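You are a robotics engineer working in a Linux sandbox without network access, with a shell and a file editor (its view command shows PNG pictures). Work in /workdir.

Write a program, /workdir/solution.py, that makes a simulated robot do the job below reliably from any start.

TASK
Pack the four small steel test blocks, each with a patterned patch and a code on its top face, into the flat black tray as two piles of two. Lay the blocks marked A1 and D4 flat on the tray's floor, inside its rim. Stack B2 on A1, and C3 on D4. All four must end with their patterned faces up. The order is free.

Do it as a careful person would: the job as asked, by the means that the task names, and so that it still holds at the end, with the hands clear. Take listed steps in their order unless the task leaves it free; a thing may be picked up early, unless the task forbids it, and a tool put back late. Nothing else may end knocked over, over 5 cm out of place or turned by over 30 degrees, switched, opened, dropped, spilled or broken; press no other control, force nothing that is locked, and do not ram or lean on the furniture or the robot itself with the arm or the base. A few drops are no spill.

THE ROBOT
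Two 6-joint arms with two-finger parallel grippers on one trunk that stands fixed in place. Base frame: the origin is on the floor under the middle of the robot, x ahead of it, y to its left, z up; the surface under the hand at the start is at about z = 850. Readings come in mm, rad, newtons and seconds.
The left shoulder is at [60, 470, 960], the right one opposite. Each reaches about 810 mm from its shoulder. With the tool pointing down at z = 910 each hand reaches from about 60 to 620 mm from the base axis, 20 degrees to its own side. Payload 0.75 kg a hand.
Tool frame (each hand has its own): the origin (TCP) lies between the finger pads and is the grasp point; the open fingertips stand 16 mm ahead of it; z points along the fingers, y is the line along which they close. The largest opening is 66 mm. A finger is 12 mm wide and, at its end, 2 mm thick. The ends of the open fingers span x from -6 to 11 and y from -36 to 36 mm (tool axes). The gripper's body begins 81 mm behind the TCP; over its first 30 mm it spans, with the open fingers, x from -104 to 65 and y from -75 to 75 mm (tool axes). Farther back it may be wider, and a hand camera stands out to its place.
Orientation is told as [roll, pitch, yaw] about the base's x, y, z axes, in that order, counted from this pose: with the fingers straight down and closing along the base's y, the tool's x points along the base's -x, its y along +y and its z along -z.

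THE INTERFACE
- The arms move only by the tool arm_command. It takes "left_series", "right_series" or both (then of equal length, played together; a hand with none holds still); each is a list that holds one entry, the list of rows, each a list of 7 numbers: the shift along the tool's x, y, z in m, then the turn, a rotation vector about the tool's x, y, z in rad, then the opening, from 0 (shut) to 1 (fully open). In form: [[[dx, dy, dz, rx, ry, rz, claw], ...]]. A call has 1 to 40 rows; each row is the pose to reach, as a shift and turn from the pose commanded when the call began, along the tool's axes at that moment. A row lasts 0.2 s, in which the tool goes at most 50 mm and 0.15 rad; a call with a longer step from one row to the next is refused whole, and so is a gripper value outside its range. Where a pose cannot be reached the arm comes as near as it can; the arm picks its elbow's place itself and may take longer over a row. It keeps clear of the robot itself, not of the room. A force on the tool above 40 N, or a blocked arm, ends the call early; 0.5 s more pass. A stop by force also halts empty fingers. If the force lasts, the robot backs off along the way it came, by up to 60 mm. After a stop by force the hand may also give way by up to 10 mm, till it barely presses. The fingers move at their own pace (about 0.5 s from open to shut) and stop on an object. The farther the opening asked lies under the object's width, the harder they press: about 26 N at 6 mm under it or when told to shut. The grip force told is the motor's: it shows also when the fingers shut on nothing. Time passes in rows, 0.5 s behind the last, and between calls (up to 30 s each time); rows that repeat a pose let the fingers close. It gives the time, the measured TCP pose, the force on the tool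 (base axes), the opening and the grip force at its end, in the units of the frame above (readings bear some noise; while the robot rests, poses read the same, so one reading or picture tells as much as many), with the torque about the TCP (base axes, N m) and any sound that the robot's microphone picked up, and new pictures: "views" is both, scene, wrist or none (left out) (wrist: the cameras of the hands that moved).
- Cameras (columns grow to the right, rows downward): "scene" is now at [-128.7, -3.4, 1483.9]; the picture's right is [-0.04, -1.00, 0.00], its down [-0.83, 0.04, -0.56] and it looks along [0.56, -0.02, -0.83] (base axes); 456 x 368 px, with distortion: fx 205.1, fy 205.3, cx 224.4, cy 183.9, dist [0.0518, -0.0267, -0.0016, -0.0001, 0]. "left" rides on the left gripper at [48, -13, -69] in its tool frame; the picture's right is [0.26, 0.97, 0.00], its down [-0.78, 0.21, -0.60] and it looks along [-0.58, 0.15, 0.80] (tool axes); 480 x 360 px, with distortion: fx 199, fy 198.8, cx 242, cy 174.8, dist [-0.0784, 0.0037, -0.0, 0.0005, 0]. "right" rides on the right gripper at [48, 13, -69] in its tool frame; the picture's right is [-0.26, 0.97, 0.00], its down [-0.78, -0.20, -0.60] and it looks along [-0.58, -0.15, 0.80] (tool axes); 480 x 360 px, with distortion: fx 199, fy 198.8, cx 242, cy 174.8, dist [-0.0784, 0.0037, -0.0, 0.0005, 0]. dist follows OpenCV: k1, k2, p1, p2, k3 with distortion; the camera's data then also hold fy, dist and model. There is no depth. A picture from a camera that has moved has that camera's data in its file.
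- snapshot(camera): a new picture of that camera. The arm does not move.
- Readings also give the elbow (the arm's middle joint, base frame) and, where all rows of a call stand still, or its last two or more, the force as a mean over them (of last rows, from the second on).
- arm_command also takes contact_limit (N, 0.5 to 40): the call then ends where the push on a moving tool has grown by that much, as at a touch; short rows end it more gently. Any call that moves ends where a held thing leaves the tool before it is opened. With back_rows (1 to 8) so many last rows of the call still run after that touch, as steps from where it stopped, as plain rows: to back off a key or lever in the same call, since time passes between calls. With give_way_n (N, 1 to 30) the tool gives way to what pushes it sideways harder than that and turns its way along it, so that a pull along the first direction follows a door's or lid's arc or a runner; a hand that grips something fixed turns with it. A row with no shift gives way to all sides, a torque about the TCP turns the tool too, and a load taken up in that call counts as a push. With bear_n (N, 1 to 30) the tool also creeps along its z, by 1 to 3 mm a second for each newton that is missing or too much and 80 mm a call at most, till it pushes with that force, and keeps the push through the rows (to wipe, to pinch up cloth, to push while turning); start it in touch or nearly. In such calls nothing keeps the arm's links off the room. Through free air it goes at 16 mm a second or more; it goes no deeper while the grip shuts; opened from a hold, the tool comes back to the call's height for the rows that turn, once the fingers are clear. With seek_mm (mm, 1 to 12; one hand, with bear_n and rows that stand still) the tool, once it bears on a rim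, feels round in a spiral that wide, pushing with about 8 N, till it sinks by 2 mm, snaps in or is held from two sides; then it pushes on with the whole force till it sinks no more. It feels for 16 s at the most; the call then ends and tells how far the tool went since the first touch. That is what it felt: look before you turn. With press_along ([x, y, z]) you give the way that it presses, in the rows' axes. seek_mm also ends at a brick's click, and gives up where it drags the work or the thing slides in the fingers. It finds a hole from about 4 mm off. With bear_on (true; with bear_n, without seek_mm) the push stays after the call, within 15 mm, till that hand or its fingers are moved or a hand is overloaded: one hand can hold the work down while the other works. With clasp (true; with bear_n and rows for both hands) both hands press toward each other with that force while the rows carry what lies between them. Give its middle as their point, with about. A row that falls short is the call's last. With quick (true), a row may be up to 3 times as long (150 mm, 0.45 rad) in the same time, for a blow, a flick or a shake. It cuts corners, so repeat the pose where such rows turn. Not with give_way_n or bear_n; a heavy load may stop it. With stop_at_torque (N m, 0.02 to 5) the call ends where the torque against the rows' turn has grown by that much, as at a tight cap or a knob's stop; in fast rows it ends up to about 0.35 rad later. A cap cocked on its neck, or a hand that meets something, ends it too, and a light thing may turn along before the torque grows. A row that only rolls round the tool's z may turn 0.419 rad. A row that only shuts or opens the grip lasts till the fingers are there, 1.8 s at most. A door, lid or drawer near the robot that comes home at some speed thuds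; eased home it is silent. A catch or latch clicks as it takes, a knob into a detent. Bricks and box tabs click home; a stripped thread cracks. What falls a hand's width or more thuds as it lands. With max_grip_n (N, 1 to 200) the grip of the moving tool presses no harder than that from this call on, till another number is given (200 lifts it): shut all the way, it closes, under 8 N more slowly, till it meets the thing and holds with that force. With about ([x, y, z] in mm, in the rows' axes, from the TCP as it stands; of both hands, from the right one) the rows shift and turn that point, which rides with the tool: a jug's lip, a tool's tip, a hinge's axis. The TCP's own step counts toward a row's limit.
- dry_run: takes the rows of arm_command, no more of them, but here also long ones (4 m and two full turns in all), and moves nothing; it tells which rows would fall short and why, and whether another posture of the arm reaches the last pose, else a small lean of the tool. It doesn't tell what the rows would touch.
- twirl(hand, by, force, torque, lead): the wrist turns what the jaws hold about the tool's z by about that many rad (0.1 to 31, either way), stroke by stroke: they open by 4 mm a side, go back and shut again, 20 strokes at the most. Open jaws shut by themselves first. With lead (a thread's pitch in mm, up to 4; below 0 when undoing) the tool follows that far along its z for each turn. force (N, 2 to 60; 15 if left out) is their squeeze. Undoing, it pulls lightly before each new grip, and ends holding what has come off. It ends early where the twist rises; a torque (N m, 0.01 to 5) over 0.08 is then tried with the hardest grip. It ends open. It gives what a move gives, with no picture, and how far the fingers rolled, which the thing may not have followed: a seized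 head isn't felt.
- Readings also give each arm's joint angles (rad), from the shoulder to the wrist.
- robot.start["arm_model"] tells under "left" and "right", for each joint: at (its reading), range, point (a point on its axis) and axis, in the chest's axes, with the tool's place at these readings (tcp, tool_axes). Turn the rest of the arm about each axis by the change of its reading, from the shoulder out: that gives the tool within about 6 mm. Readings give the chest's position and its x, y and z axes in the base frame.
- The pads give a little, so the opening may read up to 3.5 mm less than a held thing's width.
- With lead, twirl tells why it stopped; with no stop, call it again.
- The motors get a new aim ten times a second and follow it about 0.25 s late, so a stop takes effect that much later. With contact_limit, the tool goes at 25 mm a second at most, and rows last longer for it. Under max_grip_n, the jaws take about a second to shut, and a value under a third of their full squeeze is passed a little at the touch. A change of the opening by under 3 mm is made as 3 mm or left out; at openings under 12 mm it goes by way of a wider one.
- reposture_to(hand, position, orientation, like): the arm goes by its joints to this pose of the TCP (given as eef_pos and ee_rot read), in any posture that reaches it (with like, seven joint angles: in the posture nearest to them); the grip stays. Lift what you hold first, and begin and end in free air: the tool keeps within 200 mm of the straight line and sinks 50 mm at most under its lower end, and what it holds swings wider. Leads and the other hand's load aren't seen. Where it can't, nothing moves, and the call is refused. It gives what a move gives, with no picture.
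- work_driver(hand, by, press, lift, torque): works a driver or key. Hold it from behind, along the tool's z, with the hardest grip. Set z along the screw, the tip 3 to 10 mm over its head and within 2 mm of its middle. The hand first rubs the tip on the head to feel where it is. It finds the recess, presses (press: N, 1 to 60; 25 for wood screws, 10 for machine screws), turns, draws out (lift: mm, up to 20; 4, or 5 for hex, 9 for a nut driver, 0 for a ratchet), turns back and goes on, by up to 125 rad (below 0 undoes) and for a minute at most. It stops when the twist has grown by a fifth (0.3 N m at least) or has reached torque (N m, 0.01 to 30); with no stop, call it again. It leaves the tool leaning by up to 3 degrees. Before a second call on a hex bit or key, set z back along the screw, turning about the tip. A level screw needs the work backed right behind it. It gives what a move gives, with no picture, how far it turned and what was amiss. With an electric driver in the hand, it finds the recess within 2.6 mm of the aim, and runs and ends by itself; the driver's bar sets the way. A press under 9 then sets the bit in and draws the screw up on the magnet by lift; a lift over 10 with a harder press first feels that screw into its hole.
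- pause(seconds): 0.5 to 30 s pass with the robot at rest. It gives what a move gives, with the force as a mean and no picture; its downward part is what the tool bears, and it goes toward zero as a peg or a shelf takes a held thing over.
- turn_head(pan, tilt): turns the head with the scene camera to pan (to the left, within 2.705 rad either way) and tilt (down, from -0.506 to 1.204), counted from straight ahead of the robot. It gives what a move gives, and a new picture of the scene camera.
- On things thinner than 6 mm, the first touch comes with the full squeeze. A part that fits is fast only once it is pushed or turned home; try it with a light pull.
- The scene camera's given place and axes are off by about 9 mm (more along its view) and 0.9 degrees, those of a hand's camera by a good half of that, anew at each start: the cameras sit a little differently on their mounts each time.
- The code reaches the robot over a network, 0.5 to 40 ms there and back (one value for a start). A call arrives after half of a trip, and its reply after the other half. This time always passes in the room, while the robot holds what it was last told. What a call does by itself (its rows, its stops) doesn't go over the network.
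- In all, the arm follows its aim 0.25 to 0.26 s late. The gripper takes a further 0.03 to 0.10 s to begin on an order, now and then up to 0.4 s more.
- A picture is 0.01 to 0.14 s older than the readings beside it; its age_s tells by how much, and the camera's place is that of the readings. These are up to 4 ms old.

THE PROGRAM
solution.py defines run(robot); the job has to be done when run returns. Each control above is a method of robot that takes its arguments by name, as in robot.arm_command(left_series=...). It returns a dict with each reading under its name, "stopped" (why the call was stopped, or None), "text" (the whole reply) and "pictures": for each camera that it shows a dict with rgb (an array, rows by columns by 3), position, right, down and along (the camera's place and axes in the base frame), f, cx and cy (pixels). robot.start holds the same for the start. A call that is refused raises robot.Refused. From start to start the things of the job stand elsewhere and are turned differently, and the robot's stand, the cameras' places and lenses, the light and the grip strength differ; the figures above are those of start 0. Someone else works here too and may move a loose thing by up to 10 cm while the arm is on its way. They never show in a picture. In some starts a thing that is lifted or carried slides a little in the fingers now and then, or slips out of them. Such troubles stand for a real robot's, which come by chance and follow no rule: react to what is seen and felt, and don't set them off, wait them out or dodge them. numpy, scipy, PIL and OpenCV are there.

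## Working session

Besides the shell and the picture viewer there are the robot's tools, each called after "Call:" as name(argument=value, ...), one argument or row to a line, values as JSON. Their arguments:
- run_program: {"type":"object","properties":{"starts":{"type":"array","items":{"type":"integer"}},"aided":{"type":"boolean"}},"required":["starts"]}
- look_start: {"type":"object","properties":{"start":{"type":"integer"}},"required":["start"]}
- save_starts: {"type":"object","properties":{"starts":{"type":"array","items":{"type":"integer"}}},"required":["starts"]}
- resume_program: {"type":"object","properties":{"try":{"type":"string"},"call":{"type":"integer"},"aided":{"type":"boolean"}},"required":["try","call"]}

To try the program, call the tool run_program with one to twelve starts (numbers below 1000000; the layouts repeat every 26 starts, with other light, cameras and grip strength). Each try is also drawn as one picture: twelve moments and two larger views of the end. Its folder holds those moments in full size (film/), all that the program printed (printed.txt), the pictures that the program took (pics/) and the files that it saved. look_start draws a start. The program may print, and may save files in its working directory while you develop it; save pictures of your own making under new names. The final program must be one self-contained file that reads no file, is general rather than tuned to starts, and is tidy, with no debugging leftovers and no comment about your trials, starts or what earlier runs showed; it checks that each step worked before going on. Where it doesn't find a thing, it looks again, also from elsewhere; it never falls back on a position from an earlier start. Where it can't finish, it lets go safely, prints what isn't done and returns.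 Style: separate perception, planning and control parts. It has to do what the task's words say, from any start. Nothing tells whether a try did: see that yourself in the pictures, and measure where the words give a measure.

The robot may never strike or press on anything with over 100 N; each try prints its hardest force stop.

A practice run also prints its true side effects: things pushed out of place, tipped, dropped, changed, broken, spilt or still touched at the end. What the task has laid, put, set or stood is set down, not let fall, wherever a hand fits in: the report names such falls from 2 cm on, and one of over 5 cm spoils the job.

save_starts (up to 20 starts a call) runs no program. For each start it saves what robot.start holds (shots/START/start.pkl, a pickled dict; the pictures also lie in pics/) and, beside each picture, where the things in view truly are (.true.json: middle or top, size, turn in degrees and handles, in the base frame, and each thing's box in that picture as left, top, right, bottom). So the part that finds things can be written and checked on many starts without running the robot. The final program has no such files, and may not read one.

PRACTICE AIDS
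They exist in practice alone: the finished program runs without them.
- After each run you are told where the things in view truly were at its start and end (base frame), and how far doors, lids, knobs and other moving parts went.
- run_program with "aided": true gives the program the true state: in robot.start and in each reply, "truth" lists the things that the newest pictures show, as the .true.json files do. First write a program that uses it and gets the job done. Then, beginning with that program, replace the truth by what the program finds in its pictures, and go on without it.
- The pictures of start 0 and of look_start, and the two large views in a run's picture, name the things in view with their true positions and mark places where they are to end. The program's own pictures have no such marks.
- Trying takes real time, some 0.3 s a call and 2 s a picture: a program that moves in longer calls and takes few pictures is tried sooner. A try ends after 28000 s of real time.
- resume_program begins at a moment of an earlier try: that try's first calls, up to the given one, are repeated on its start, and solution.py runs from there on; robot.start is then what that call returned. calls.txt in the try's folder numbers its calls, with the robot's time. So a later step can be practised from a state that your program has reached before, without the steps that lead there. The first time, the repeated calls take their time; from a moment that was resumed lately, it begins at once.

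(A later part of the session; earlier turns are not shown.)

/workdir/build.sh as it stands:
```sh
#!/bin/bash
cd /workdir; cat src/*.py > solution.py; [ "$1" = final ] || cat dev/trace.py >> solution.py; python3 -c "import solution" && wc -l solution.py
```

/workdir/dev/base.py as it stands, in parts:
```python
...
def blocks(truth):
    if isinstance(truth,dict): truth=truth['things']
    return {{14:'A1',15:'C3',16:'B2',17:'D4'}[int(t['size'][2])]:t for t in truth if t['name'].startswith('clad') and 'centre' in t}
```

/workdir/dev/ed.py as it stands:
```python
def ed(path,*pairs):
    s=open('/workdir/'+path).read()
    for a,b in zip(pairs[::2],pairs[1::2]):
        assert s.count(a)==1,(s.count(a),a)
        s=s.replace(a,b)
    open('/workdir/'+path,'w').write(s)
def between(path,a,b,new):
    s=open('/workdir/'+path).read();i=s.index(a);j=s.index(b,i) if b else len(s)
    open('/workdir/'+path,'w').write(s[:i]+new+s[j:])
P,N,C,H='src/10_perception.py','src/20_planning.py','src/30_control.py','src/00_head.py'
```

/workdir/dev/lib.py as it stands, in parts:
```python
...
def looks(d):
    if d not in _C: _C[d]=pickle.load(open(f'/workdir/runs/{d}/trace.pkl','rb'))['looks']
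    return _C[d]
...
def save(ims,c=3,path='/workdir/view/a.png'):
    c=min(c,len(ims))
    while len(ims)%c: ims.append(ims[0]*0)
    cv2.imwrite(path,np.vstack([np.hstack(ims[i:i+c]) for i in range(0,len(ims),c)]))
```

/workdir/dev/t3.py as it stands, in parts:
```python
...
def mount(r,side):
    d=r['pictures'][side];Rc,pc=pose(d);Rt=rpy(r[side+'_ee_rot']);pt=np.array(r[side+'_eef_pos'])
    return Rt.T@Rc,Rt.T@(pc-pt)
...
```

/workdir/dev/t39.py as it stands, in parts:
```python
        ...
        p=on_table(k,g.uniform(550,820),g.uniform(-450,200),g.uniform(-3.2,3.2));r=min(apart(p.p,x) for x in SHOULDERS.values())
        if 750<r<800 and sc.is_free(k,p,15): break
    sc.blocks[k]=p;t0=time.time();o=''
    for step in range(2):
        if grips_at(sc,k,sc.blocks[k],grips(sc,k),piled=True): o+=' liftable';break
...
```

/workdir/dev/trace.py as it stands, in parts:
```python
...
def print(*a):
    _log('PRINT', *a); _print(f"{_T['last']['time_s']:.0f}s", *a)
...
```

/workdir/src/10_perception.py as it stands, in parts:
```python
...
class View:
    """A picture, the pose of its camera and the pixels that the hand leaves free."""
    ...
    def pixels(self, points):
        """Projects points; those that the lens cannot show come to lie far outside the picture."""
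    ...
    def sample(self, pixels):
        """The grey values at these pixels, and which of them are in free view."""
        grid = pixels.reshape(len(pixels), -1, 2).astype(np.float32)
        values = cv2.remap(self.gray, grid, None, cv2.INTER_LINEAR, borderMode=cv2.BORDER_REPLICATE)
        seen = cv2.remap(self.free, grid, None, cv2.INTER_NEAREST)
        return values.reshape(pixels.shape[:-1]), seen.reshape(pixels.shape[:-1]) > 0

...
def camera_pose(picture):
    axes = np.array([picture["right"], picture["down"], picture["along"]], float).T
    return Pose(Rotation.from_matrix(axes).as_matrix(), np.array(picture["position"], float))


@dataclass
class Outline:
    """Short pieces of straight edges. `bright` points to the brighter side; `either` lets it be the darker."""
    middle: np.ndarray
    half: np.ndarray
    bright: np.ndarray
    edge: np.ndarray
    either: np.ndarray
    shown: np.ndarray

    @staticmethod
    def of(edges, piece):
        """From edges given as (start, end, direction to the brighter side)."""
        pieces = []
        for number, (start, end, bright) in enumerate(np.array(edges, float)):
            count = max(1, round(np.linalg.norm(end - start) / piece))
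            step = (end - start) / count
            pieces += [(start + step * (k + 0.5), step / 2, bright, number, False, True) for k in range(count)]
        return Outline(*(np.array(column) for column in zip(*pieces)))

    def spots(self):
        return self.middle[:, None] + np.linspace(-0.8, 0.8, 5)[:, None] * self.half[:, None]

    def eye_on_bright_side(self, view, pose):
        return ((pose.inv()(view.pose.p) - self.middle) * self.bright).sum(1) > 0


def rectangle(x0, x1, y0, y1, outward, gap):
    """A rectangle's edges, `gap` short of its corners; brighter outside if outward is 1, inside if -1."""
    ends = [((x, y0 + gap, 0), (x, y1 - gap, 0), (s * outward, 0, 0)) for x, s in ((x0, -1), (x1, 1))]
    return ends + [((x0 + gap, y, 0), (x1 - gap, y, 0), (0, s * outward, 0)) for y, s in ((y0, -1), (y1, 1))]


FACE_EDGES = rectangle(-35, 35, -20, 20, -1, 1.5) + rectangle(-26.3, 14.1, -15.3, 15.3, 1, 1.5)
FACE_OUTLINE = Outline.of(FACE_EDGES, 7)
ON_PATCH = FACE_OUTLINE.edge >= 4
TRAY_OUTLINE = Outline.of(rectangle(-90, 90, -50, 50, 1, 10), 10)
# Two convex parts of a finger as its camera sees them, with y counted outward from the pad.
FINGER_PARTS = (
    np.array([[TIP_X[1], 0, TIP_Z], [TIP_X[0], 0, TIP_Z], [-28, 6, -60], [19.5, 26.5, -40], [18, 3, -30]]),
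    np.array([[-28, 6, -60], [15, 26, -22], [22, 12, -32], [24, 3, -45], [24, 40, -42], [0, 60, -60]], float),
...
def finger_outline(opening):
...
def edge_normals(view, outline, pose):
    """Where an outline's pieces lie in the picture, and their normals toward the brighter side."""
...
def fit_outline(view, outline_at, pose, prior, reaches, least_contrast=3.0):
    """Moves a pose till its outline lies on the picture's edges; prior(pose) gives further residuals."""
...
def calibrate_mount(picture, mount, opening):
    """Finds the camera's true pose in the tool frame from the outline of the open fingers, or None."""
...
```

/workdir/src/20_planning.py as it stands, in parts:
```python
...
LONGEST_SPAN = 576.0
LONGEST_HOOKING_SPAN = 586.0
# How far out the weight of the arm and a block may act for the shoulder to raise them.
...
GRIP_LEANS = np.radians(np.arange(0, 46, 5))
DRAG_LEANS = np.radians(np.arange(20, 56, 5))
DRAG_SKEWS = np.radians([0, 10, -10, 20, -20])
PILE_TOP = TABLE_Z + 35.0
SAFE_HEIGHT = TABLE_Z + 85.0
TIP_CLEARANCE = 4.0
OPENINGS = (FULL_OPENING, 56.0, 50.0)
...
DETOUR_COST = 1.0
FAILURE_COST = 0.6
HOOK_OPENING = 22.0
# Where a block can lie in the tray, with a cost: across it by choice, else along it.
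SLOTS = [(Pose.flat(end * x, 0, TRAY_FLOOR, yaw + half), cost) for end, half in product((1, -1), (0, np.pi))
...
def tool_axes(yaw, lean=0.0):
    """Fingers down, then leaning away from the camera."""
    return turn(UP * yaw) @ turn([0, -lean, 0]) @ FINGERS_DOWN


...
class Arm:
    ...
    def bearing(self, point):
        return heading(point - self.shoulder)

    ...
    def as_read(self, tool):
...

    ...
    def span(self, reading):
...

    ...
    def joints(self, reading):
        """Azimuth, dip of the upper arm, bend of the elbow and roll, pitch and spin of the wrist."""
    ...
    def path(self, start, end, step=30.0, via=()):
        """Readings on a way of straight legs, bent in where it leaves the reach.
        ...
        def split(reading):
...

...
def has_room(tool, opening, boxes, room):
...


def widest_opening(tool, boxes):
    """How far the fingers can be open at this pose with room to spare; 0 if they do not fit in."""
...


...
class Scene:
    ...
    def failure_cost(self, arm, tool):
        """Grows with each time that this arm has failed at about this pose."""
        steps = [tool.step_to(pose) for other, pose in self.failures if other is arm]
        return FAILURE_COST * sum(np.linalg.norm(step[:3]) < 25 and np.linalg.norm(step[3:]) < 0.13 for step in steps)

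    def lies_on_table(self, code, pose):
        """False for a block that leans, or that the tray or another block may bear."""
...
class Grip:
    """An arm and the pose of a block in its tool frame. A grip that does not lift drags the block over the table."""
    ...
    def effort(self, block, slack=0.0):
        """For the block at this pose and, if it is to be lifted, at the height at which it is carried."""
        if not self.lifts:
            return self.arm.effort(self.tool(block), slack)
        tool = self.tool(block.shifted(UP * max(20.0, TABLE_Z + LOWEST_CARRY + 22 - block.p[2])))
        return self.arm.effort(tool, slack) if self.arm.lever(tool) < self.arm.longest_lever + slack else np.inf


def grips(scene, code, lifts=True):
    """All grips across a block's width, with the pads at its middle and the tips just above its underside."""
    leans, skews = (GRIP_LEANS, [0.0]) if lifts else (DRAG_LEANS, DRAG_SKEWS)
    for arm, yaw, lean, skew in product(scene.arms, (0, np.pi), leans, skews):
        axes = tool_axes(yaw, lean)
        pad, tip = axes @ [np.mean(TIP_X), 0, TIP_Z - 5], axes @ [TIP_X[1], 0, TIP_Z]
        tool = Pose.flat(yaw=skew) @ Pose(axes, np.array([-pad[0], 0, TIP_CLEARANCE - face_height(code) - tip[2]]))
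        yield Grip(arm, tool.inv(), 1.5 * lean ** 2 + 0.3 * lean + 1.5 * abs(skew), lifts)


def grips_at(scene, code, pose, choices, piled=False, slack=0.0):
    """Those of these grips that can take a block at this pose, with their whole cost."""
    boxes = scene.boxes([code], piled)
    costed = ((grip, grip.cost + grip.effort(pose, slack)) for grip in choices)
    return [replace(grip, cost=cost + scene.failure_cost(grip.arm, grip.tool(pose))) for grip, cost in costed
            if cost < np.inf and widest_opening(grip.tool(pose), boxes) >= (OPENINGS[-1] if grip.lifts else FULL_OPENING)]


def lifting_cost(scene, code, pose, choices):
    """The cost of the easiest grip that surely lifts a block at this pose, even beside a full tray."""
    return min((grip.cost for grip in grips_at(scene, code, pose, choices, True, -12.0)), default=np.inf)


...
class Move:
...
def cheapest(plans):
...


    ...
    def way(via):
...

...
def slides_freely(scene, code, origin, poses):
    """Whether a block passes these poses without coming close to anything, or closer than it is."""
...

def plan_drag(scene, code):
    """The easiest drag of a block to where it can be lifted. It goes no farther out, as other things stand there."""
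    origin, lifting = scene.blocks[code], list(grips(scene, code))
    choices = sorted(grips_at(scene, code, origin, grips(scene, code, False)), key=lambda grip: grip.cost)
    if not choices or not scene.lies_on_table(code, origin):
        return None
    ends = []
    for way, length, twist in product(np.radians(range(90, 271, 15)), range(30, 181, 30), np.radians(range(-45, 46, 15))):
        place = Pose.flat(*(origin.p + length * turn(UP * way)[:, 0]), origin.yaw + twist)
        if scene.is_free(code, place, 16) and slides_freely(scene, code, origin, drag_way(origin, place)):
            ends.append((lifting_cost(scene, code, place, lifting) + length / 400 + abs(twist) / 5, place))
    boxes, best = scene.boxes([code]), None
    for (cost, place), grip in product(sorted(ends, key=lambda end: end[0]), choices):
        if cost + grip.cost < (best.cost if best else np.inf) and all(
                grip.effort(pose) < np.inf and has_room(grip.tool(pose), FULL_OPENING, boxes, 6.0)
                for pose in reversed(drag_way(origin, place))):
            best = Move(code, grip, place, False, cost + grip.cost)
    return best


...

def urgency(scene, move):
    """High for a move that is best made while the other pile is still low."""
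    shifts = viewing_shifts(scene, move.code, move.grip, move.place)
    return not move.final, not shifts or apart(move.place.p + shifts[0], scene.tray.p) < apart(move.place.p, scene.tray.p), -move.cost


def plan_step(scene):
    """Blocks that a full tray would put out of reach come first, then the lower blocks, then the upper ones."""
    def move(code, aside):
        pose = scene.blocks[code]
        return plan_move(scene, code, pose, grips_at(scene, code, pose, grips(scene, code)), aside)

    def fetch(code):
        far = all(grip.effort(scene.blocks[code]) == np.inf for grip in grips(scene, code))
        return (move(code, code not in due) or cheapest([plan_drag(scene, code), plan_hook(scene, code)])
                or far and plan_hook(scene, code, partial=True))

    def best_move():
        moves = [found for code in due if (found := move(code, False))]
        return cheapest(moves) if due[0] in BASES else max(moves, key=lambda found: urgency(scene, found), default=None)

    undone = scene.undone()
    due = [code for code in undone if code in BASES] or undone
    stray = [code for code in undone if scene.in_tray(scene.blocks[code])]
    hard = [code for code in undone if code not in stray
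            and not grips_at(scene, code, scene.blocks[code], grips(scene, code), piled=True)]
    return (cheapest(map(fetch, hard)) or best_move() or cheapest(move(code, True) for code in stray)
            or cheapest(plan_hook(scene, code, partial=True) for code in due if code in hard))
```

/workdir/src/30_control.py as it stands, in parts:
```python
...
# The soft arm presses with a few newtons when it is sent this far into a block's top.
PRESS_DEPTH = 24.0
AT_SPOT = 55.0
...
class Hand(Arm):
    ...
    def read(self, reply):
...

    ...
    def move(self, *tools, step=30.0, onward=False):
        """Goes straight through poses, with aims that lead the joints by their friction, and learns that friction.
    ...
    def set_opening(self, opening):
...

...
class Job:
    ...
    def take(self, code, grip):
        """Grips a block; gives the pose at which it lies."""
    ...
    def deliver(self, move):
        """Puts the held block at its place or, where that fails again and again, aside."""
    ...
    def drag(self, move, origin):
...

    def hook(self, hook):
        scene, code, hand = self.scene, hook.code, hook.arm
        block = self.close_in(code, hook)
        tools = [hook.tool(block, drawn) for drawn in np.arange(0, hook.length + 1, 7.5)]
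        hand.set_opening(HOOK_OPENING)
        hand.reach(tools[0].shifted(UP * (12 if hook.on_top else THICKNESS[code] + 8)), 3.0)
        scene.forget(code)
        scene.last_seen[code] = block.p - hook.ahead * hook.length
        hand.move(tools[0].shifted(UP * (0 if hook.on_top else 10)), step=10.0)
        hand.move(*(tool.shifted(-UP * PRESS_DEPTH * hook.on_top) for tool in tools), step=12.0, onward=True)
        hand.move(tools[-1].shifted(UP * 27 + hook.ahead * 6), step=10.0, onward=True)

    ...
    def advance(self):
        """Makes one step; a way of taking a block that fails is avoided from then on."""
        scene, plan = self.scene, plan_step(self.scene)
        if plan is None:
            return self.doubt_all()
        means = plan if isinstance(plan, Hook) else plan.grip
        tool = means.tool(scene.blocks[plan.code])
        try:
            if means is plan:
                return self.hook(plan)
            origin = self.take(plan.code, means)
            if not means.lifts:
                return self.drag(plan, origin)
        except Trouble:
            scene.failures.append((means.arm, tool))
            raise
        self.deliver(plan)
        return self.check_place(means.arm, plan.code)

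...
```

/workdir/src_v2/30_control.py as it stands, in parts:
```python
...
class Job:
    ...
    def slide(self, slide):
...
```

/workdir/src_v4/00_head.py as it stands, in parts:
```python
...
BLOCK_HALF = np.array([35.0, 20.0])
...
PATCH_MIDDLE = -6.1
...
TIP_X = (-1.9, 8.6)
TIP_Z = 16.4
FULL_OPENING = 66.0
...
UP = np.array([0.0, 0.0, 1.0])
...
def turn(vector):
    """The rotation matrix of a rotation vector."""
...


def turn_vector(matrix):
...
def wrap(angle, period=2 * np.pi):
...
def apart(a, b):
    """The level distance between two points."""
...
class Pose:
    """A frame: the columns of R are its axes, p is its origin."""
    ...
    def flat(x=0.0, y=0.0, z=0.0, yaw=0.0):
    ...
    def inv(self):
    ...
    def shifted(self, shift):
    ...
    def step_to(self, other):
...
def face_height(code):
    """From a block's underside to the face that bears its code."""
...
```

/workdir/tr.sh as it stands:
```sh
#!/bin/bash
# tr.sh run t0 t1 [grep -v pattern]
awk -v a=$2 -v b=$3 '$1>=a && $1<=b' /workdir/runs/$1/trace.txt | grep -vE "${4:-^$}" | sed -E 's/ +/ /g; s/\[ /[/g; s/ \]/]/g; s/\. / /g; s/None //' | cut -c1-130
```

```bash
cd /workdir && python3 - <<'E'
import sys;sys.path.insert(0,'dev')
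from ed import *
s=open(N).read().replace('LONGEST_HOOKING_SPAN','LONGEST_SLIDING_SPAN');open(N,'w').write(s)
ed(N,'''            return self.arm.effort(self.tool(block), slack)
''','''            return self.arm.effort(self.tool(block), slack, LONGEST_SLIDING_SPAN)
''',
'''    """All grips across a block's width, with the pads at its middle and the tips just above its underside."""
    leans, skews = (GRIP_LEANS, [0.0]) if lifts else (DRAG_LEANS, DRAG_SKEWS)
    for arm, yaw, lean, skew in product(scene.arms, (0, np.pi), leans, skews):
''','''    """All grips across a block's width, with the tips just above its underside; one that lifts takes its middle."""
    ways = product(GRIP_LEANS, [0.0], [0.0]) if lifts else product(DRAG_LEANS, DRAG_SKEWS, DRAG_OFFSETS)
    for arm, yaw, (lean, skew, offset) in product(scene.arms, (0, np.pi), ways):
''',
'''        tool = Pose.flat(yaw=skew) @ Pose(axes, np.array([-pad[0], 0, TIP_CLEARANCE - face_height(code) - tip[2]]))
        yield Grip(arm, tool.inv(), 1.5 * lean ** 2 + 0.3 * lean + 1.5 * abs(skew), lifts)
''','''        centred = Pose(axes, np.array([-pad[0], 0, TIP_CLEARANCE - face_height(code) - tip[2]]))
        tool = Pose.flat(x=-offset * np.cos(yaw), yaw=skew) @ centred
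        yield Grip(arm, tool.inv(), 1.5 * lean ** 2 + 0.3 * lean + 1.5 * abs(skew) + offset / 30, lifts)
''',
'''DRAG_SKEWS = np.radians([0, 10, -10, 20, -20])
''','''DRAG_SKEWS = np.radians([0, 10, -10, 20, -20])
DRAG_OFFSETS = (0.0, 12.0, 22.0)
''',
'''        """Grows with each time that this arm has failed at about this pose."""
        steps = [tool.step_to(pose) for other, pose in self.failures if other is arm]
        return FAILURE_COST * sum(np.linalg.norm(step[:3]) < 25 and np.linalg.norm(step[3:]) < 0.13 for step in steps)
''','''        """Grows with each time that this arm has failed at about this pose."""
        steps = [tool.step_to(pose) for other, pose in self.failures if other is arm]
        count = sum(np.linalg.norm(step[:3]) < 25 and np.linalg.norm(step[3:]) < 0.13 for step in steps)
        return FAILURE_COST * count if count < MOST_FAILURES else np.inf
''',
'''FAILURE_COST = 0.6
''','''FAILURE_COST = 0.6
MOST_FAILURES = 4
''',
'''    costed = ((grip, grip.cost + grip.effort(pose, slack)) for grip in choices)
    return [replace(grip, cost=cost + scene.failure_cost(grip.arm, grip.tool(pose))) for grip, cost in costed
            if cost < np.inf and widest_opening(grip.tool(pose), boxes) >= (OPENINGS[-1] if grip.lifts else FULL_OPENING)]


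def lifting_cost(scene, code, pose, choices):
    """The cost of the easiest grip that surely lifts a block at this pose, even beside a full tray."""
    return min((grip.cost for grip in grips_at(scene, code, pose, choices, True, -12.0)), default=np.inf)
''','''    costs = ((grip, grip.cost + grip.effort(pose, slack)) for grip in choices)
    costs = ((grip, cost + scene.failure_cost(grip.arm, grip.tool(pose))) for grip, cost in costs if cost < np.inf)
    return [replace(grip, cost=cost) for grip, cost in costs
            if cost < np.inf and widest_opening(grip.tool(pose), boxes) >= (OPENINGS[-1] if grip.lifts else FULL_OPENING)]


def cost_after_slide(scene, code, pose, choices, partial):
    """That of the easiest grip that surely lifts a block here, even beside a full tray; or of a further slide."""
    further = [min(apart(pose.p, arm.shoulder) for arm in scene.arms) / 100 - 3.0] if partial else []
    return min([grip.cost for grip in grips_at(scene, code, pose, choices, True, -12.0)] + further, default=np.inf)
''',
'''def plan_drag(scene, code):
    """The easiest drag of a block to where it can be lifted. It goes no farther out, as other things stand there."""
''','''def plan_drag(scene, code, partial):
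    """The easiest drag of a block. It goes no farther out, as other things stand there."""
''',
'''            ends.append((lifting_cost(scene, code, place, lifting) + length / 400 + abs(twist) / 5, place))
''','''            ends.append((cost_after_slide(scene, code, place, lifting, partial) + length / 400 + abs(twist) / 5, place))
''')
between(N,'@dataclass\nclass Hook:','def urgency','''@dataclass
class Hook:
    """Fingertips draw a block over the table, against the heading `way`.

    They reach down behind it or, if it lies too far for that, press `on_top` of it behind the edge of its patch.
    """
    code: str
    arm: Arm
    way: float
    on_top: bool
    length: float = 0.0
    cost: float = 0.0

    @property
    def ahead(self):
        return turn(UP * self.way)[:, 0]

    def outset(self, block):
        """Where the tips come down."""
        ahead, across = (vector @ block.R[:, :2] for vector in (self.ahead, np.cross(UP, self.ahead)))
        if self.on_top:
            return block([PATCH_MIDDLE - 11 * np.sign(ahead[0]), 17 * np.sign(ahead[1]), 0])
        starts = np.outer((1, -1), across) * (HOOK_OPENING / 2 + 2)
        beyond = ((BLOCK_HALF - np.sign(ahead) * starts) / (np.abs(ahead) + 1e-6)).min(1).max() + 9.0
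        return block.p + self.ahead * beyond + UP * (TIP_CLEARANCE - face_height(self.code))

    def tool(self, block, drawn=40.0):
        """The tips that far along their way; the hand is as upright as an easy reach allows."""
        tip = self.outset(block) - drawn * self.ahead
        for lean in np.radians(np.arange(10, 61.5 if self.on_top else 56, 1.5)):
            axes = tool_axes(self.way, lean)
            tool = Pose(axes, tip - axes @ [TIP_X[1], 0, TIP_Z])
            reading = self.arm.as_read(tool)
            if self.arm.span(reading) < (LONGEST_SPAN - 14 if self.arm.joints(reading)[4] > 0.38 else LONGEST_SLIDING_SPAN):
                break
        return tool

    def effort(self, block, slack=0.0, drawn=0.0):
        if self.on_top and abs(np.sin(self.way - block.yaw)) < 0.6:
            return np.inf
        return self.arm.effort(self.tool(block, drawn), slack, LONGEST_SLIDING_SPAN)

    def outcomes(self, block, length):
        """The block may keep its heading, or turn the side that the tips meet square to their way."""
        off = wrap(self.way - block.yaw, np.pi)
        twist = off if abs(off) < np.arctan2(*BLOCK_HALF[::-1]) else off - np.sign(off) * np.pi / 2
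        return [Pose.flat(*(block.p - length * self.ahead), block.yaw + share * np.clip(twist, -length / 120, length / 120))
                for share in (0, 1)]


def plan_hook(scene, code, partial):
    pose, lifting, hooks = scene.blocks[code], list(grips(scene, code)), []
    boxes = scene.boxes([code])
    for arm, swerve, on_top in product(scene.arms, np.radians(range(-180, 180, 15)), {False, partial}):
        hook = Hook(code, arm, arm.bearing(pose.p) + swerve, on_top)
        cost = (0.5 + 2 * on_top + hook.effort(pose) + hook.tool(pose).tilt + abs(swerve) / 4
                + scene.failure_cost(arm, hook.tool(pose)))
        for length in range(0, 46 if on_top else 181, 15):
            tool, ends = hook.tool(pose, length), hook.outcomes(pose, length)
            if (cost + hook.effort(pose, drawn=length) == np.inf or not has_room(tool, HOOK_OPENING, boxes, 4.0)
                    or not slides_freely(scene, code, pose, ends)):
                break
            if length > 0:
                after = np.mean([cost_after_slide(scene, code, end, lifting, partial) for end in ends])
                hooks.append(replace(hook, length=length, cost=cost + length / 400 + after))
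    return cheapest(hooks)


def plan_slide(scene, code, partial=False):
    """The easiest slide after which a block can be lifted; if `partial`, one that brings it nearer will do."""
    return cheapest([plan_drag(scene, code, partial), plan_hook(scene, code, partial)])


''')
ed(N,'''        return (move(code, code not in due) or cheapest([plan_drag(scene, code), plan_hook(scene, code)])
                or far and plan_hook(scene, code, partial=True))
''','''        return move(code, code not in due) or plan_slide(scene, code) or far and plan_slide(scene, code, partial=True)
''',
'''cheapest(plan_hook(scene, code, partial=True) for code in due if code in hard))''','''cheapest(plan_slide(scene, code, partial=True) for code in due if code in hard))''')
ed(C,'''        hand.set_opening(HOOK_OPENING)
''','''        hand.set_opening(0.0 if hook.on_top else HOOK_OPENING)
''','PRESS_DEPTH = 24.0','PRESS_DEPTH = 38.0',
'''        """Makes one step; a way of taking a block that fails is avoided from then on."""''',
'''        """Makes one step. A try at a block counts as failed unless it lifts it: so one that moves nothing is avoided."""''',
'''        tool = means.tool(scene.blocks[plan.code])
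        try:
            if means is plan:
                return self.hook(plan)
            origin = self.take(plan.code, means)
            if not means.lifts:
                return self.drag(plan, origin)
        except Trouble:
            scene.failures.append((means.arm, tool))
            raise
        self.deliver(plan)
''','''        scene.failures.append((means.arm, means.tool(scene.blocks[plan.code])))
        if means is plan:
            return self.hook(plan)
        origin = self.take(plan.code, means)
        if not means.lifts:
            return self.drag(plan, origin)
        scene.failures.pop()
        self.deliver(plan)
''')
E
sed -i 's/if 750<r<800/if 730<r<790/; s/range(2):/range(3):/' dev/t39.py
(python3 dev/t39.py 0 14 > /tmp/a0 2>&1 & python3 dev/t39.py 1 14 > /tmp/a1 2>&1; wait); cat /tmp/a0 /tmp/a1 | sort -k3; ./build.sh
```

```text
23 B2 r731 a-70  B2press-r55/s0/45/sp574 B2hook-r50/s0/90/sp561 B2move40 20s
16 B2 r733 a-89  B2press-r55/s0/45/sp578 B2hook-r49/s0/180/sp561 liftable 13s
8 B2 r738 a-33  B2drag50 liftable 7s
20 B2 r739 a7  C3hook-r41/s15/105/sp558 B2drag50 liftable 17s
8 B2 r745 a-35  B2drag50 liftable 7s
15 B2 r748 a34  B2drag50 liftable 5s
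8 B2 r749 a-3  B2drag45 liftable 6s
18 C3 r749 a-42  C3drag55 liftable 6s
6 B2 r749 a32  B2drag50 liftable 8s
7 B2 r751 a64  B2press-l58/s0/45/sp586 B2hook-l53/s0/180/sp576 liftable 13s
20 B2 r752 a83  C3hook-r41/s15/105/sp558 B2press-r60/s0/45/sp585 B2hook-r53/s0/75/sp569 37s
24 B2 r754 a2  B2drag50 liftable 6s
12 B2 r755 a-24  B2drag50 liftable 6s
19 C3 r757 a16  B2drag30 C3drag50 liftable 19s
11 B2 r759 a-15  C3drag20 B2drag55 liftable 20s
18 C3 r759 a-2  C3drag50 liftable 6s
23 B2 r764 a-0  B2drag50 liftable 6s
23 B2 r767 a82  D4move0 A1move10 A1move10 34s
22 B2 r776 a9  C3hook-r22/s0/105/sp560 B2drag55 liftable 22s
11 B2 r778 a74  C3drag20 D4move0 A1move35 35s
19 C3 r780 a76  B2drag30 D4move0 A1move35 36s
22 B2 r781 a-51  C3hook-r22/s0/105/sp560 D4move0 A1move15 46s
22 B2 r781 a64  C3hook-r22/s0/105/sp560 D4move0 A1move15 38s
16 B2 r782 a-49  D4move0 A1move15 C3move0 26s
21 C3 r784 a7  D4move0 A1move5 A1move5 37s
7 B2 r786 a-75  D4move0 A1move30 C3move5 28s
0 B2 r786 a57  D4move0 A1move35 C3move10 29s
13 C3 r786 a89  B2drag35 D4move0 A1move30 36s
1797 solution.py
```

Call:
resume_program(
  try="018_start48",
  call=41,
  aided=true,
)

```text
start 48: the program ran to its end; ended at 1058 s after 414 calls; force stops 17, the hardest at 58 N; side effects: none; picture: runs/025_start48/film.png
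truly, at the start (base frame, mm): clad test coupon middle [451.0, 37.0, 857.0], turned -61.0 degrees; nozzle tray top [362.0, -124.0, 853.0], turned 169.0 degrees; clad test coupon middle [456.0, -294.0, 858.0], turned -81.0 degrees; clad test coupon middle [658.0, -91.0, 858.0], turned 153.0 degrees; clad test coupon middle [627.0, -290.0, 857.0], turned -69.0 degrees; nozzle tray middle [362.0, -124.0, 857.0], turned 171.0 degrees; black strap clamp middle [656.0, 110.0, 871.0], turned -86.0 degrees; dusting brush middle [728.0, 18.0, 858.0], turned 0.0 degrees
truly, at the end (base frame, mm): clad test coupon middle [325.0, -115.0, 861.0], turned -100.0 degrees; nozzle tray top [362.0, -124.0, 853.0], turned 169.0 degrees; clad test coupon middle [406.0, -129.0, 862.0], turned 81.0 degrees; clad test coupon middle [676.0, -39.0, 858.0], turned 131.0 degrees; clad test coupon middle [411.0, -133.0, 878.0], turned 81.0 degrees; safety goggles middle [560.0, 520.0, 887.0], turned -80.0 degrees; nozzle tray middle [362.0, -124.0, 857.0], turned 171.0 degrees; wire brush middle [670.0, 450.0, 870.0], turned -87.0 degrees
1 (right hand): the force on the tool passed its limit at 40 N (the readings are from after the stop); the commanded pose is now the measured one
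285s a block slipped from the right hand
317s stopped in row 1 (right hand): the force on the tool passed its limit at 45 N (the readings are from after the stop); the commanded pose is now the measured one
351s stopped in row 1 (right hand): the force on the tool passed its limit at 42 N (the readings are from after the stop); the commanded pose is now the measured one
384s stopped in row 1 (right hand): the force on the tool passed its limit at 42 N (the readings are from after the stop); the commanded pose is now the measured one
418s stopped in row 1 (right hand): the force on the tool passed its limit at 40 N (the readings are from after the stop); the commanded pose is now the measured one
453s stopped in row 1 (right hand): the force on the tool passed its limit at 40 N (the readings are from after the stop); the commanded pose is now the measured one
496s a block slipped from the right hand
526s stopped in row 1 (right hand): the force on the tool passed its limit at 40 N (the readings are from after the stop); the commanded pose is now the measured one
557s stopped in row 1 (right hand): the force on the tool passed its limit at 52 N (the readings are from after the stop); the commanded pose is now the measured one
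586s stopped in row 1 (right hand): the force on the tool passed its limit at 44 N (the readings are from after the stop); the commanded pose is now the measured one
663s a block slipped from the left hand
753s stopped in row 1 (right hand): the force on the tool passed its limit at 46 N (the readings are from after the stop); the commanded pose is now the measured one
784s stopped in row 1 (right hand): the force on the tool passed its limit at 40 N (the readings are from after the stop); the commanded pose is now the measured one
815s stopped in row 1 (right hand): the force on the tool passed its limit at 47 N (the readings are from after the stop); the commanded pose is now the measured one
847s stopped in row 1 (right hand): the force on the tool passed its limit at 40 N (the readings are from after the stop); the commanded pose is now the measured one
879s stopped in row 1 (right hand): the force on the tool passed its limit at 41 N (the readings are from after the stop); the commanded pose is now the measured one
1039s Not done: B2 not seen packed (no way found to take the next block).
```

```bash
cd /workdir && ./tr.sh 025_start48 128 232 "level|crept" | head -70 | cut -c1-120
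```

```text
 136.2 move r [471.1 -283.3 960.4] err [2.8 1.6 -2.] [0.1 -0.4 0.3] span 496 F 17 Fz -2
 136.9 look 7 r [475 -281.9 957.9] 
 136.9 block C3 [555.2 -302.2 862.2] y108.3 t1.1 view 1.00 agr 1.00 r ([547.0, -311.0, 857.0], -76.0, 0)
 136.9 block D4 [462.2 -291 862.8] y102.8 t1.5 view 1.00 agr 1.00 r ([456.0, -294.0, 858.0], -81.0, 0)
 140.5 move r [459.1 -288.8 900.4] err [1.3 1.9 -0.7] [0.1 -0.1 0.] span 458 F 7 Fz 6
 141.3 look 8 r [460.5 -287.4 899.2] 
 141.3 block C3 [553.1 -301 863.7] y108.9 t1.0 view 1.00 agr 1.00 r ([547.0, -311.0, 857.0], -76.0, 0)
 141.3 block D4 [459.9 -290.8 866.4] y103.2 t1.4 view 1.00 agr 0.83 r ([456.0, -294.0, 858.0], -81.0, 0)
 143.6 move r [458.9 -288.3 880.4] err [0.2 -0.2 -2.3] [-0.1 0.3 0.1] span 450 F 7 Fz 6
 144.3 move r [458.9 -288.3 870.4] err [0.3 -0.2 5.] [-0.1 -0.1 0.2] span 448 F 25 Fz 24
 145.1 move r [458.9 -288.3 870.4] err [0.4 -0.4 4.9] [0.2 -0.2 -0.] span 447 F 31 Fz 31
 145.8 move r [458.9 -288.3 870.4] err [0.5 -0.4 5.1] [-0 -0.5 -0.] span 447 F 39 Fz 39
 146.6 PRINT stopped in row 1 (right hand): the force on the tool passed its limit at 58 N (the readings are from after 
 146.6 letgo at [457.4 -289.6 876.1]
 149.9 move r [454.4 -290.1 911.5] err [-1.4 -1 4.9] [-0.4 0.5 0.6] span 456 F 9 Fz -9
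 150.6 move r [453.3 -290.9 935.] err [-1.9 0.2 3.2] [0 0.6 0.9] span 464 F 9 Fz -9
 153.8 move r [459.7 -291.6 1015.5] err [-1.8 3.6 2.9] [-1 0.2 1.3] span 503 F 9 Fz -9
 154.6 look 9 r [458.1 -287.9 1019.2] 
 154.6 block D4 [457.3 -302.3 863.9] y101.6 t2.5 view 1.00 agr 1.00 r ([454.0, -295.0, 858.0], -82.0, 0)
 154.6 block C3 [552.5 -313.5 860.1] y107.9 t1.8 view 1.00 agr 1.00 r ([547.0, -311.0, 857.0], -76.0, 0)
 154.6 TAKE D4 right lean 0 [462.6 -298 865.5] y101.6 t0.0
 169.5 move r [463.3 -301.3 960.4] err [1.6 -1.5 3.2] [-0.7 -0.5 0.2] span 483 F 7 Fz 6
 170.2 look 10 r [464.9 -303.2 963.3] 
 170.2 block D4 [452 -299.1 866.4] y101.9 t0.4 view 1.00 agr 1.00 r ([454.0, -295.0, 858.0], -82.0, 0)
 170.2 block C3 [546.9 -309.2 865.] y108.0 t0.6 view 0.67 agr 0.97 r ([547.0, -311.0, 857.0], -76.0, 0)
 173.1 move r [452.3 -303.1 900.4] err [-2.5 3.7 1.8] [0.1 -0.4 0.2] span 448 F 6 Fz 6
 173.8 look 11 r [449.3 -299.7 901.1] 
 173.8 block D4 [452.2 -298.4 866.3] y102.5 t1.1 view 1.00 agr 0.83 r ([454.0, -295.0, 858.0], -82.0, 0)
 176.0 move r [452.3 -301.7 880.4] err [-2.5 -1.8 -1.3] [-1 0.1 1.3] span 440 F 8 Fz 7
 176.8 move r [452.3 -301.7 880.4] err [-0.8 -1.5 -1.5] [-0.2 0.1 0.1] span 441 F 15 Fz 1
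 177.5 move r [452.3 -301.7 870.4] err [-0.2 0.5 5.] [0.1 -0.3 0.2] span 440 F 22 Fz 20
 178.3 move r [452.3 -301.7 870.4] err [-0.2 0.4 4.9] [0.3 -0.2 0.2] span 439 F 26 Fz 26
 179.2 move r [452.3 -301.7 870.4] err [0 0.5 5.1] [-0.2 -0.5 0.2] span 439 F 32 Fz 32
 180.0 PRINT stopped in row 1 (right hand): the force on the tool passed its limit at 51 N (the readings are from after 
 180.0 letgo at [450.4 -301.3 875.7]
 183.3 move r [449.6 -301.2 910.7] err [-1.8 -0.3 1.7] [-0.4 0.3 0.2] span 448 F 9 Fz -9
 184.0 move r [447.8 -301.3 935.] err [-1.4 0.7 0.8] [0 -0 0.4] span 455 F 8 Fz -8
 187.8 move r [451.5 -298.4 1015.5] err [-0.5 1.3 2.1] [-0.2 -0.3 0.5] span 494 F 8 Fz -8
 188.5 look 12 r [451 -297.1 1018.1] 
 188.5 block D4 [451.8 -299.8 863.9] y101.9 t1.9 view 1.00 agr 1.00 r ([447.0, -295.0, 858.0], -81.0, 0)
 188.5 block C3 [553.5 -310.3 860.9] y107.7 t1.2 view 1.00 agr 1.00 r ([547.0, -311.0, 857.0], -76.0, 0)
 188.5 TAKE D4 right lean 10 [454.9 -295.8 865.5] y101.9 t0.0
 204.0 move r [457.8 -309.8 960.3] err [0.3 -1.5 0.5] [-0.2 -0.3 -0.] span 468 F 18 Fz -4
 204.7 look 13 r [458.1 -311.4 960.9] 
 204.7 block C3 [552.6 -298.2 865.9] y108.6 t2.1 view 1.00 agr 1.00 r ([547.0, -311.0, 857.0], -76.0, 0)
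 204.7 block D4 [450.9 -289.4 866.5] y102.7 t1.6 view 1.00 agr 1.00 r ([447.0, -295.0, 858.0], -81.0, 0)
 207.4 move r [450.2 -295.3 901.2] err [-0.3 1.8 -0.6] [-0.1 -0.3 0.4] span 442 F 7 Fz 7
 208.2 look 14 r [449.8 -293.4 900.1] 
 208.2 block C3 [551.3 -298.8 863.9] y108.7 t0.7 view 0.92 agr 1.00 r ([547.0, -311.0, 857.0], -76.0, 0)
 208.2 block D4 [449.6 -290.3 865.3] y102.9 t2.4 view 1.00 agr 0.85 r ([447.0, -295.0, 858.0], -81.0, 0)
 210.1 move r [448.3 -290.2 881.6] err [-0 -0.2 -0.] [-0.1 -0.2 0.2] span 429 F 6 Fz 6
 210.9 move r [448.3 -290.2 871.6] err [0.2 -0.6 5.6] [0.2 -0.2 -0.4] span 427 F 20 Fz 20
 211.6 move r [448.3 -290.2 871.6] err [0.3 -0.6 5.6] [0.1 -0.3 -0.3] span 427 F 27 Fz 25
 212.4 move r [448.3 -290.2 871.6] err [0.4 -0.5 5.6] [0.1 -0.4 -0.1] span 427 F 35 Fz 33
 213.2 PRINT stopped in row 1 (right hand): the force on the tool passed its limit at 56 N (the readings are from after 
 213.2 letgo at [445.7 -291.4 876.9]
 216.7 move r [447.7 -297.3 911.7] err [1.5 -1.8 0.9] [-0.2 -0.4 -0.4] span 435 F 9 Fz -8
 217.4 move r [449.9 -303 935.] err [1.1 -1.8 0.9] [-0.2 -0.1 -0.2] span 443 F 9 Fz -9
 220.6 move r [448.6 -291.5 1015.5] err [1.2 0.7 -2.5] [-0.3 -0.2 0.2] span 487 F 18 Fz -6
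 221.3 look 15 r [450 -290.2 1013.8] 
 221.3 block D4 [449.5 -303.3 865.4] y100.8 t3.2 view 1.00 agr 1.00 r ([448.0, -294.0, 858.0], -82.0, 0)
 221.3 block C3 [550.9 -314.5 860.5] y107.3 t3.5 view 0.94 agr 0.98 r ([547.0, -311.0, 857.0], -76.0, 0)
 221.3 TAKE D4 right lean 10 [451.8 -295.3 865.5] y100.7 t0.0
```

```bash
cd /workdir/dev && cat > t40.py <<'E'
from lib import *
for d in sys.argv[1:]:
    L=looks(d)
    for side in('left','right'):
        ls=[l for l in L if l['side']==side];l0=ls[0]
        nominal=Pose(*l0['reading']).inv()@camera_pose(l0['picture']);used=Pose(*ls[-1]['mount'])
        R=[]
        for l in ls[:14]:
            if l['width']>64:
                m=calibrate_mount(l['picture'],nominal,l['width']);R.append(None if m is None else nominal.step_to(m)[:3])
        G=np.array([r for r in R if r is not None])
        print(d,side[0],'used',nominal.step_to(used)[:3],'median',np.median(G,0),'fails',sum(r is None for r in R),'z:',G[:,2])
E
python3 t40.py 018_start48 025_start48 018_start10 019_start24 020_start24
```

```text
018_start48 l used [ 2.9 -2.7  2.9] median [ 2.9 -2.7  2.9] fails 0 z: [2.9 9.3 9.3 2.9 2.9 2.8 2.8 3.  2.7 9.2]
018_start48 r used [ 3.4  1.5 -4.4] median [ 3.4  1.6 -4.4] fails 0 z: [-4.4 -4.4 -4.5 -4.7 -4.4 -4.4 -4.4 -4.5 -4.4 -4.7 -4.4 -4.5 -4.4 -4.5]
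025_start48 l used [ 2.7 -2.8  2.5] median [1.1 1.4 8.7] fails 0 z: [2.5 8.8 8.9 8.7 8.8 1.8 2.3 8.7 2.3]
025_start48 r used [ 1.3 -2.1  2.6] median [ 3.2  1.6 -4.4] fails 0 z: [ 2.6 -4.6 -4.4 -4.5 -4.6 -4.5 -4.4 -4.4 -4.4 -4.4 -4.4 -4.4 -4.4 -4.4]
018_start10 l used [ 6.2  1.2 -0.5] median [ 6.1  1.2 -0.5] fails 0 z: [-0.5 -0.6 -0.5 -0.5 -0.4 -0.6 -0.5 -0.5]
018_start10 r used [ 2.2  3.4 -5.2] median [ 2.1  3.3 -5.2] fails 0 z: [-5.2 -5.3 -5.3 -5.2 -5.3 -5.1 -5.1 -5.1 -5.1 -5.1 -5.  -5.6]
019_start24 l used [11.7 -2.3 -2.5] median [11.7 -2.3 -2.5] fails 0 z: [-2.5]
019_start24 r used [-6.  -0.   0.6] median [-6.  -0.1  0.7] fails 0 z: [0.6 0.7 0.6 8.5 0.6 0.6 0.7 0.7 0.7 0.7 0.7 0.7 0.6]
020_start24 l used [11.7 -2.4 -2.5] median [11.6 -2.5 -2.5] fails 0 z: [-2.5 -2.5 -2.5 -2.5 -2.4]
020_start24 r used [-6.  -0.1  0.6] median [-6.  -0.1  0.6] fails 0 z: [0.6 0.6 0.6 0.5 0.6 0.6 0.7 0.6 0.5 0.6 0.5 0.6 0.6]
```

```bash
cd /workdir/dev && cat > t41.py <<'E'
from lib import *
ims=[]
for d,side,k in (('025_start48','right',0),('018_start48','left',1),('019_start24','right',3)):
    ls=[l for l in looks(d) if l['side']==side];nominal=Pose(*ls[0]['reading']).inv()@camera_pose(ls[0]['picture'])
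    ls=[l for l in ls if l['width']>64];l=ls[k]
    good=calibrate_mount(ls[k+2]['picture'] if k!=1 else ls[0]['picture'],nominal,66.)
    bad=calibrate_mount(l['picture'],nominal,l['width'])
    im=cv2.resize(cv2.cvtColor(l['picture']['rgb'],cv2.COLOR_RGB2BGR),None,fx=2,fy=2);im=(255*(im/255.)**.6).astype(np.uint8)
    O=finger_outline(l['width'])
    for m,c in((good,(0,255,0)),(bad,(0,0,255))):
        v=View(l['picture'],m)
        f=fit_outline(v,lambda *_:O,Pose.flat(),lambda p:np.r_[p.p*10,turn_vector(p.R)*3000],(2,2),8.)
        print(d,nominal.step_to(m)[:3],np.degrees(nominal.step_to(m)[3:]),f.agreement,f.merit,np.bincount(O.edge[f.matched],minlength=6),np.bincount(O.edge))
        for u in v.pixels(O.middle): cv2.circle(im,tuple(np.round(u*2+.5).astype(int)),2,c,-1)
    ims.append(im[150:650,150:])
save(ims,2)
E
python3 t41.py
```

```text
025_start48 [ 3.2  1.6 -4.2] [-0.2 -0.2 -0.4] 0.8541666666666666 37.5 [ 8  8  2  9 12  2] [10 12  2 10 12  2]
025_start48 [ 1.3 -2.1  2.6] [ 0.1 -0.3 -1.5] 0.8541666666666666 37.5 [ 9  9  0  9 12  2] [10 12  2 10 12  2]
018_start48 [ 2.9 -2.7  3.1] [-0.3 -0.2  0.1] 0.8958333333333334 40.5 [10 12  2  8 10  1] [10 12  2 10 12  2]
018_start48 [1.3 1.7 9.3] [-0.4 -0.3  1.5] 0.8958333333333334 40.5 [10 12  2  8 11  0] [10 12  2 10 12  2]
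019_start24 [-5.9 -0.   0.4] [-0.4  0.1  0.2] 0.8541666666666666 37.5 [ 8  8  1 10 12  2] [10 12  2 10 12  2]
019_start24 [-8.  -4.1  8.5] [-0.3  0.1 -0.7] 0.8541666666666666 37.5 [ 9 11  0 10 11  0] [10 12  2 10 12  2]
```

View /workdir/view/a.png

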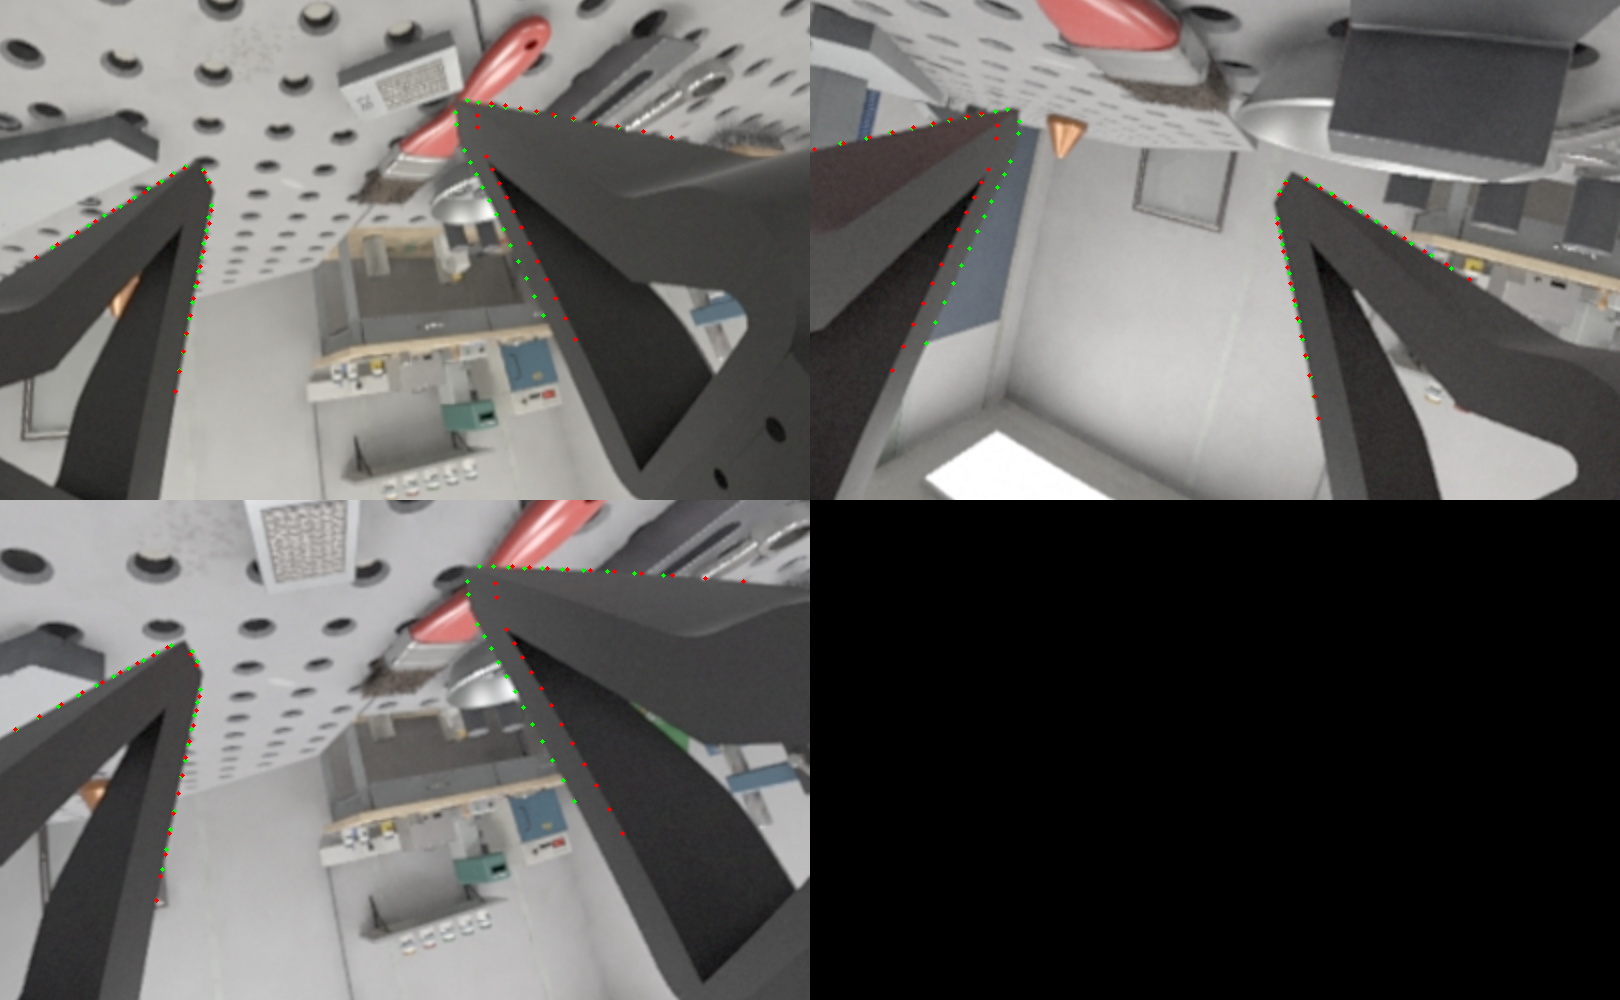

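```bash
cd /workdir/dev && cat > t42.py <<'E'
from lib import *
import glob,os
def cal(picture,mount,opening,off,clip,way):
    view, outline, tool = View(picture, mount), finger_outline(opening), Pose.flat()
    shifts = np.array(list(product(np.arange(-18.0, 18.1, 2.0), repeat=3)))
    normal = edge_normals(view, outline, tool)[2]
    pixels = view.pixels(outline.middle + shifts[:, None])
    outside, inside = (np.log(view.sample(pixels + w * normal)[0] + off) for w in (way, -way))
    shift = shifts[np.clip(outside - inside, -clip, clip).mean(1).argmax()]
    def prior(pose):
        moved = mount.step_to(pose.inv() @ mount)
        return np.r_[moved[:3] / 6, moved[3:] / 0.006]
    fit = fit_outline(view, lambda *_: outline, tool.shifted(shift), prior, (6, 4, 3, 2, 2), 8.0)
    return mount.step_to(fit.pose.inv() @ mount)[:3] if fit.agreement > 0.75 else np.full(3,np.nan)
V=[(8,1,4),(30,1,4),(60,1,4),(150,1,4),(60,.5,4),(60,1,3)]
tot=np.zeros((len(V),4),int);n=0
for d in sorted(os.path.basename(x) for x in glob.glob('/workdir/runs/01[5-9]_*'))[int(sys.argv[1])::2]:
    for side in('left','right'):
        ls=[l for l in looks(d) if l['side']==side];nominal=Pose(*ls[0]['reading']).inv()@camera_pose(ls[0]['picture'])
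        ls=[l for l in ls if l['width']>64][:12]
        R=np.array([[cal(l['picture'],nominal,l['width'],*v) for l in ls] for v in V]);med=np.nanmedian(R.reshape(-1,3),0)
        e=np.linalg.norm(R-med,axis=2);n+=len(ls)
        tot+=np.c_[np.isnan(e).sum(1),(e>1).sum(1),(e>3).sum(1),e[:,0]>1]
print(n);print(tot)
E
(python3 t42.py 0 > /tmp/a0 2>&1 & python3 t42.py 1 > /tmp/a1 2>&1; wait); paste /tmp/a0 /tmp/a1
```

```text
226	198
[[ 1 11 11  0]	[[1 7 7 0]
 [ 1  3  3  0]	 [1 4 4 0]
 [ 1  1  1  0]	 [2 1 1 0]
 [ 0  0  0  0]	 [2 1 1 0]
 [ 1  5  5  0]	 [1 3 3 0]
 [ 0  0  0  0]]	 [2 2 2 0]]
```

```bash
cd /workdir && python3 - <<'E'
import glob,re,numpy as np
R=[]
for f in sorted(glob.glob('runs/01[5-9]_*/trace.txt')):
    L=open(f).read().split('\n')
    for i,l in enumerate(L):
        if ' taken ' in l:
            m=[x for x in L[i-4:i] if ' move ' in x][-1]
            n=[float(x) for x in re.findall(r'-?\d+\.?\d*',m)]
            R.append((n[6],n[-3],n[-2],n[-1],f[5:-10],n[0]))
a=np.array([r[:4] for r in R]);print(len(a))
print('err z',np.percentile(a[:,0],[0,5,25,50,75,95,100]),'Fz',np.percentile(a[:,3],[0,5,25,50,75,95,100]))
for r in R:
    if r[3]>12 or abs(r[0])>2.5: print(r)
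E
```

```text
121
err z [-2.2 -1.8 -1.3 -0.8 -0.1  0.8  3.3] Fz [-9. -5.  2.  6.  7. 12. 15.]
(-1.1, 415.0, 16.0, 15.0, '015_start11', 63.1)
(-0.9, 323.0, 14.0, 13.0, '016_start12', 111.9)
(-1.0, 363.0, 16.0, 15.0, '016_start14', 37.9)
(-1.2, 491.0, 18.0, 15.0, '016_start15', 139.2)
(-1.8, 535.0, 15.0, 13.0, '017_start15', 146.7)
(-1.0, 539.0, 16.0, 13.0, '018_start22', 258.0)
(3.1, 524.0, 6.0, -4.0, '019_start24', 135.8)
(3.3, 529.0, 5.0, 4.0, '019_start48', 247.9)
```

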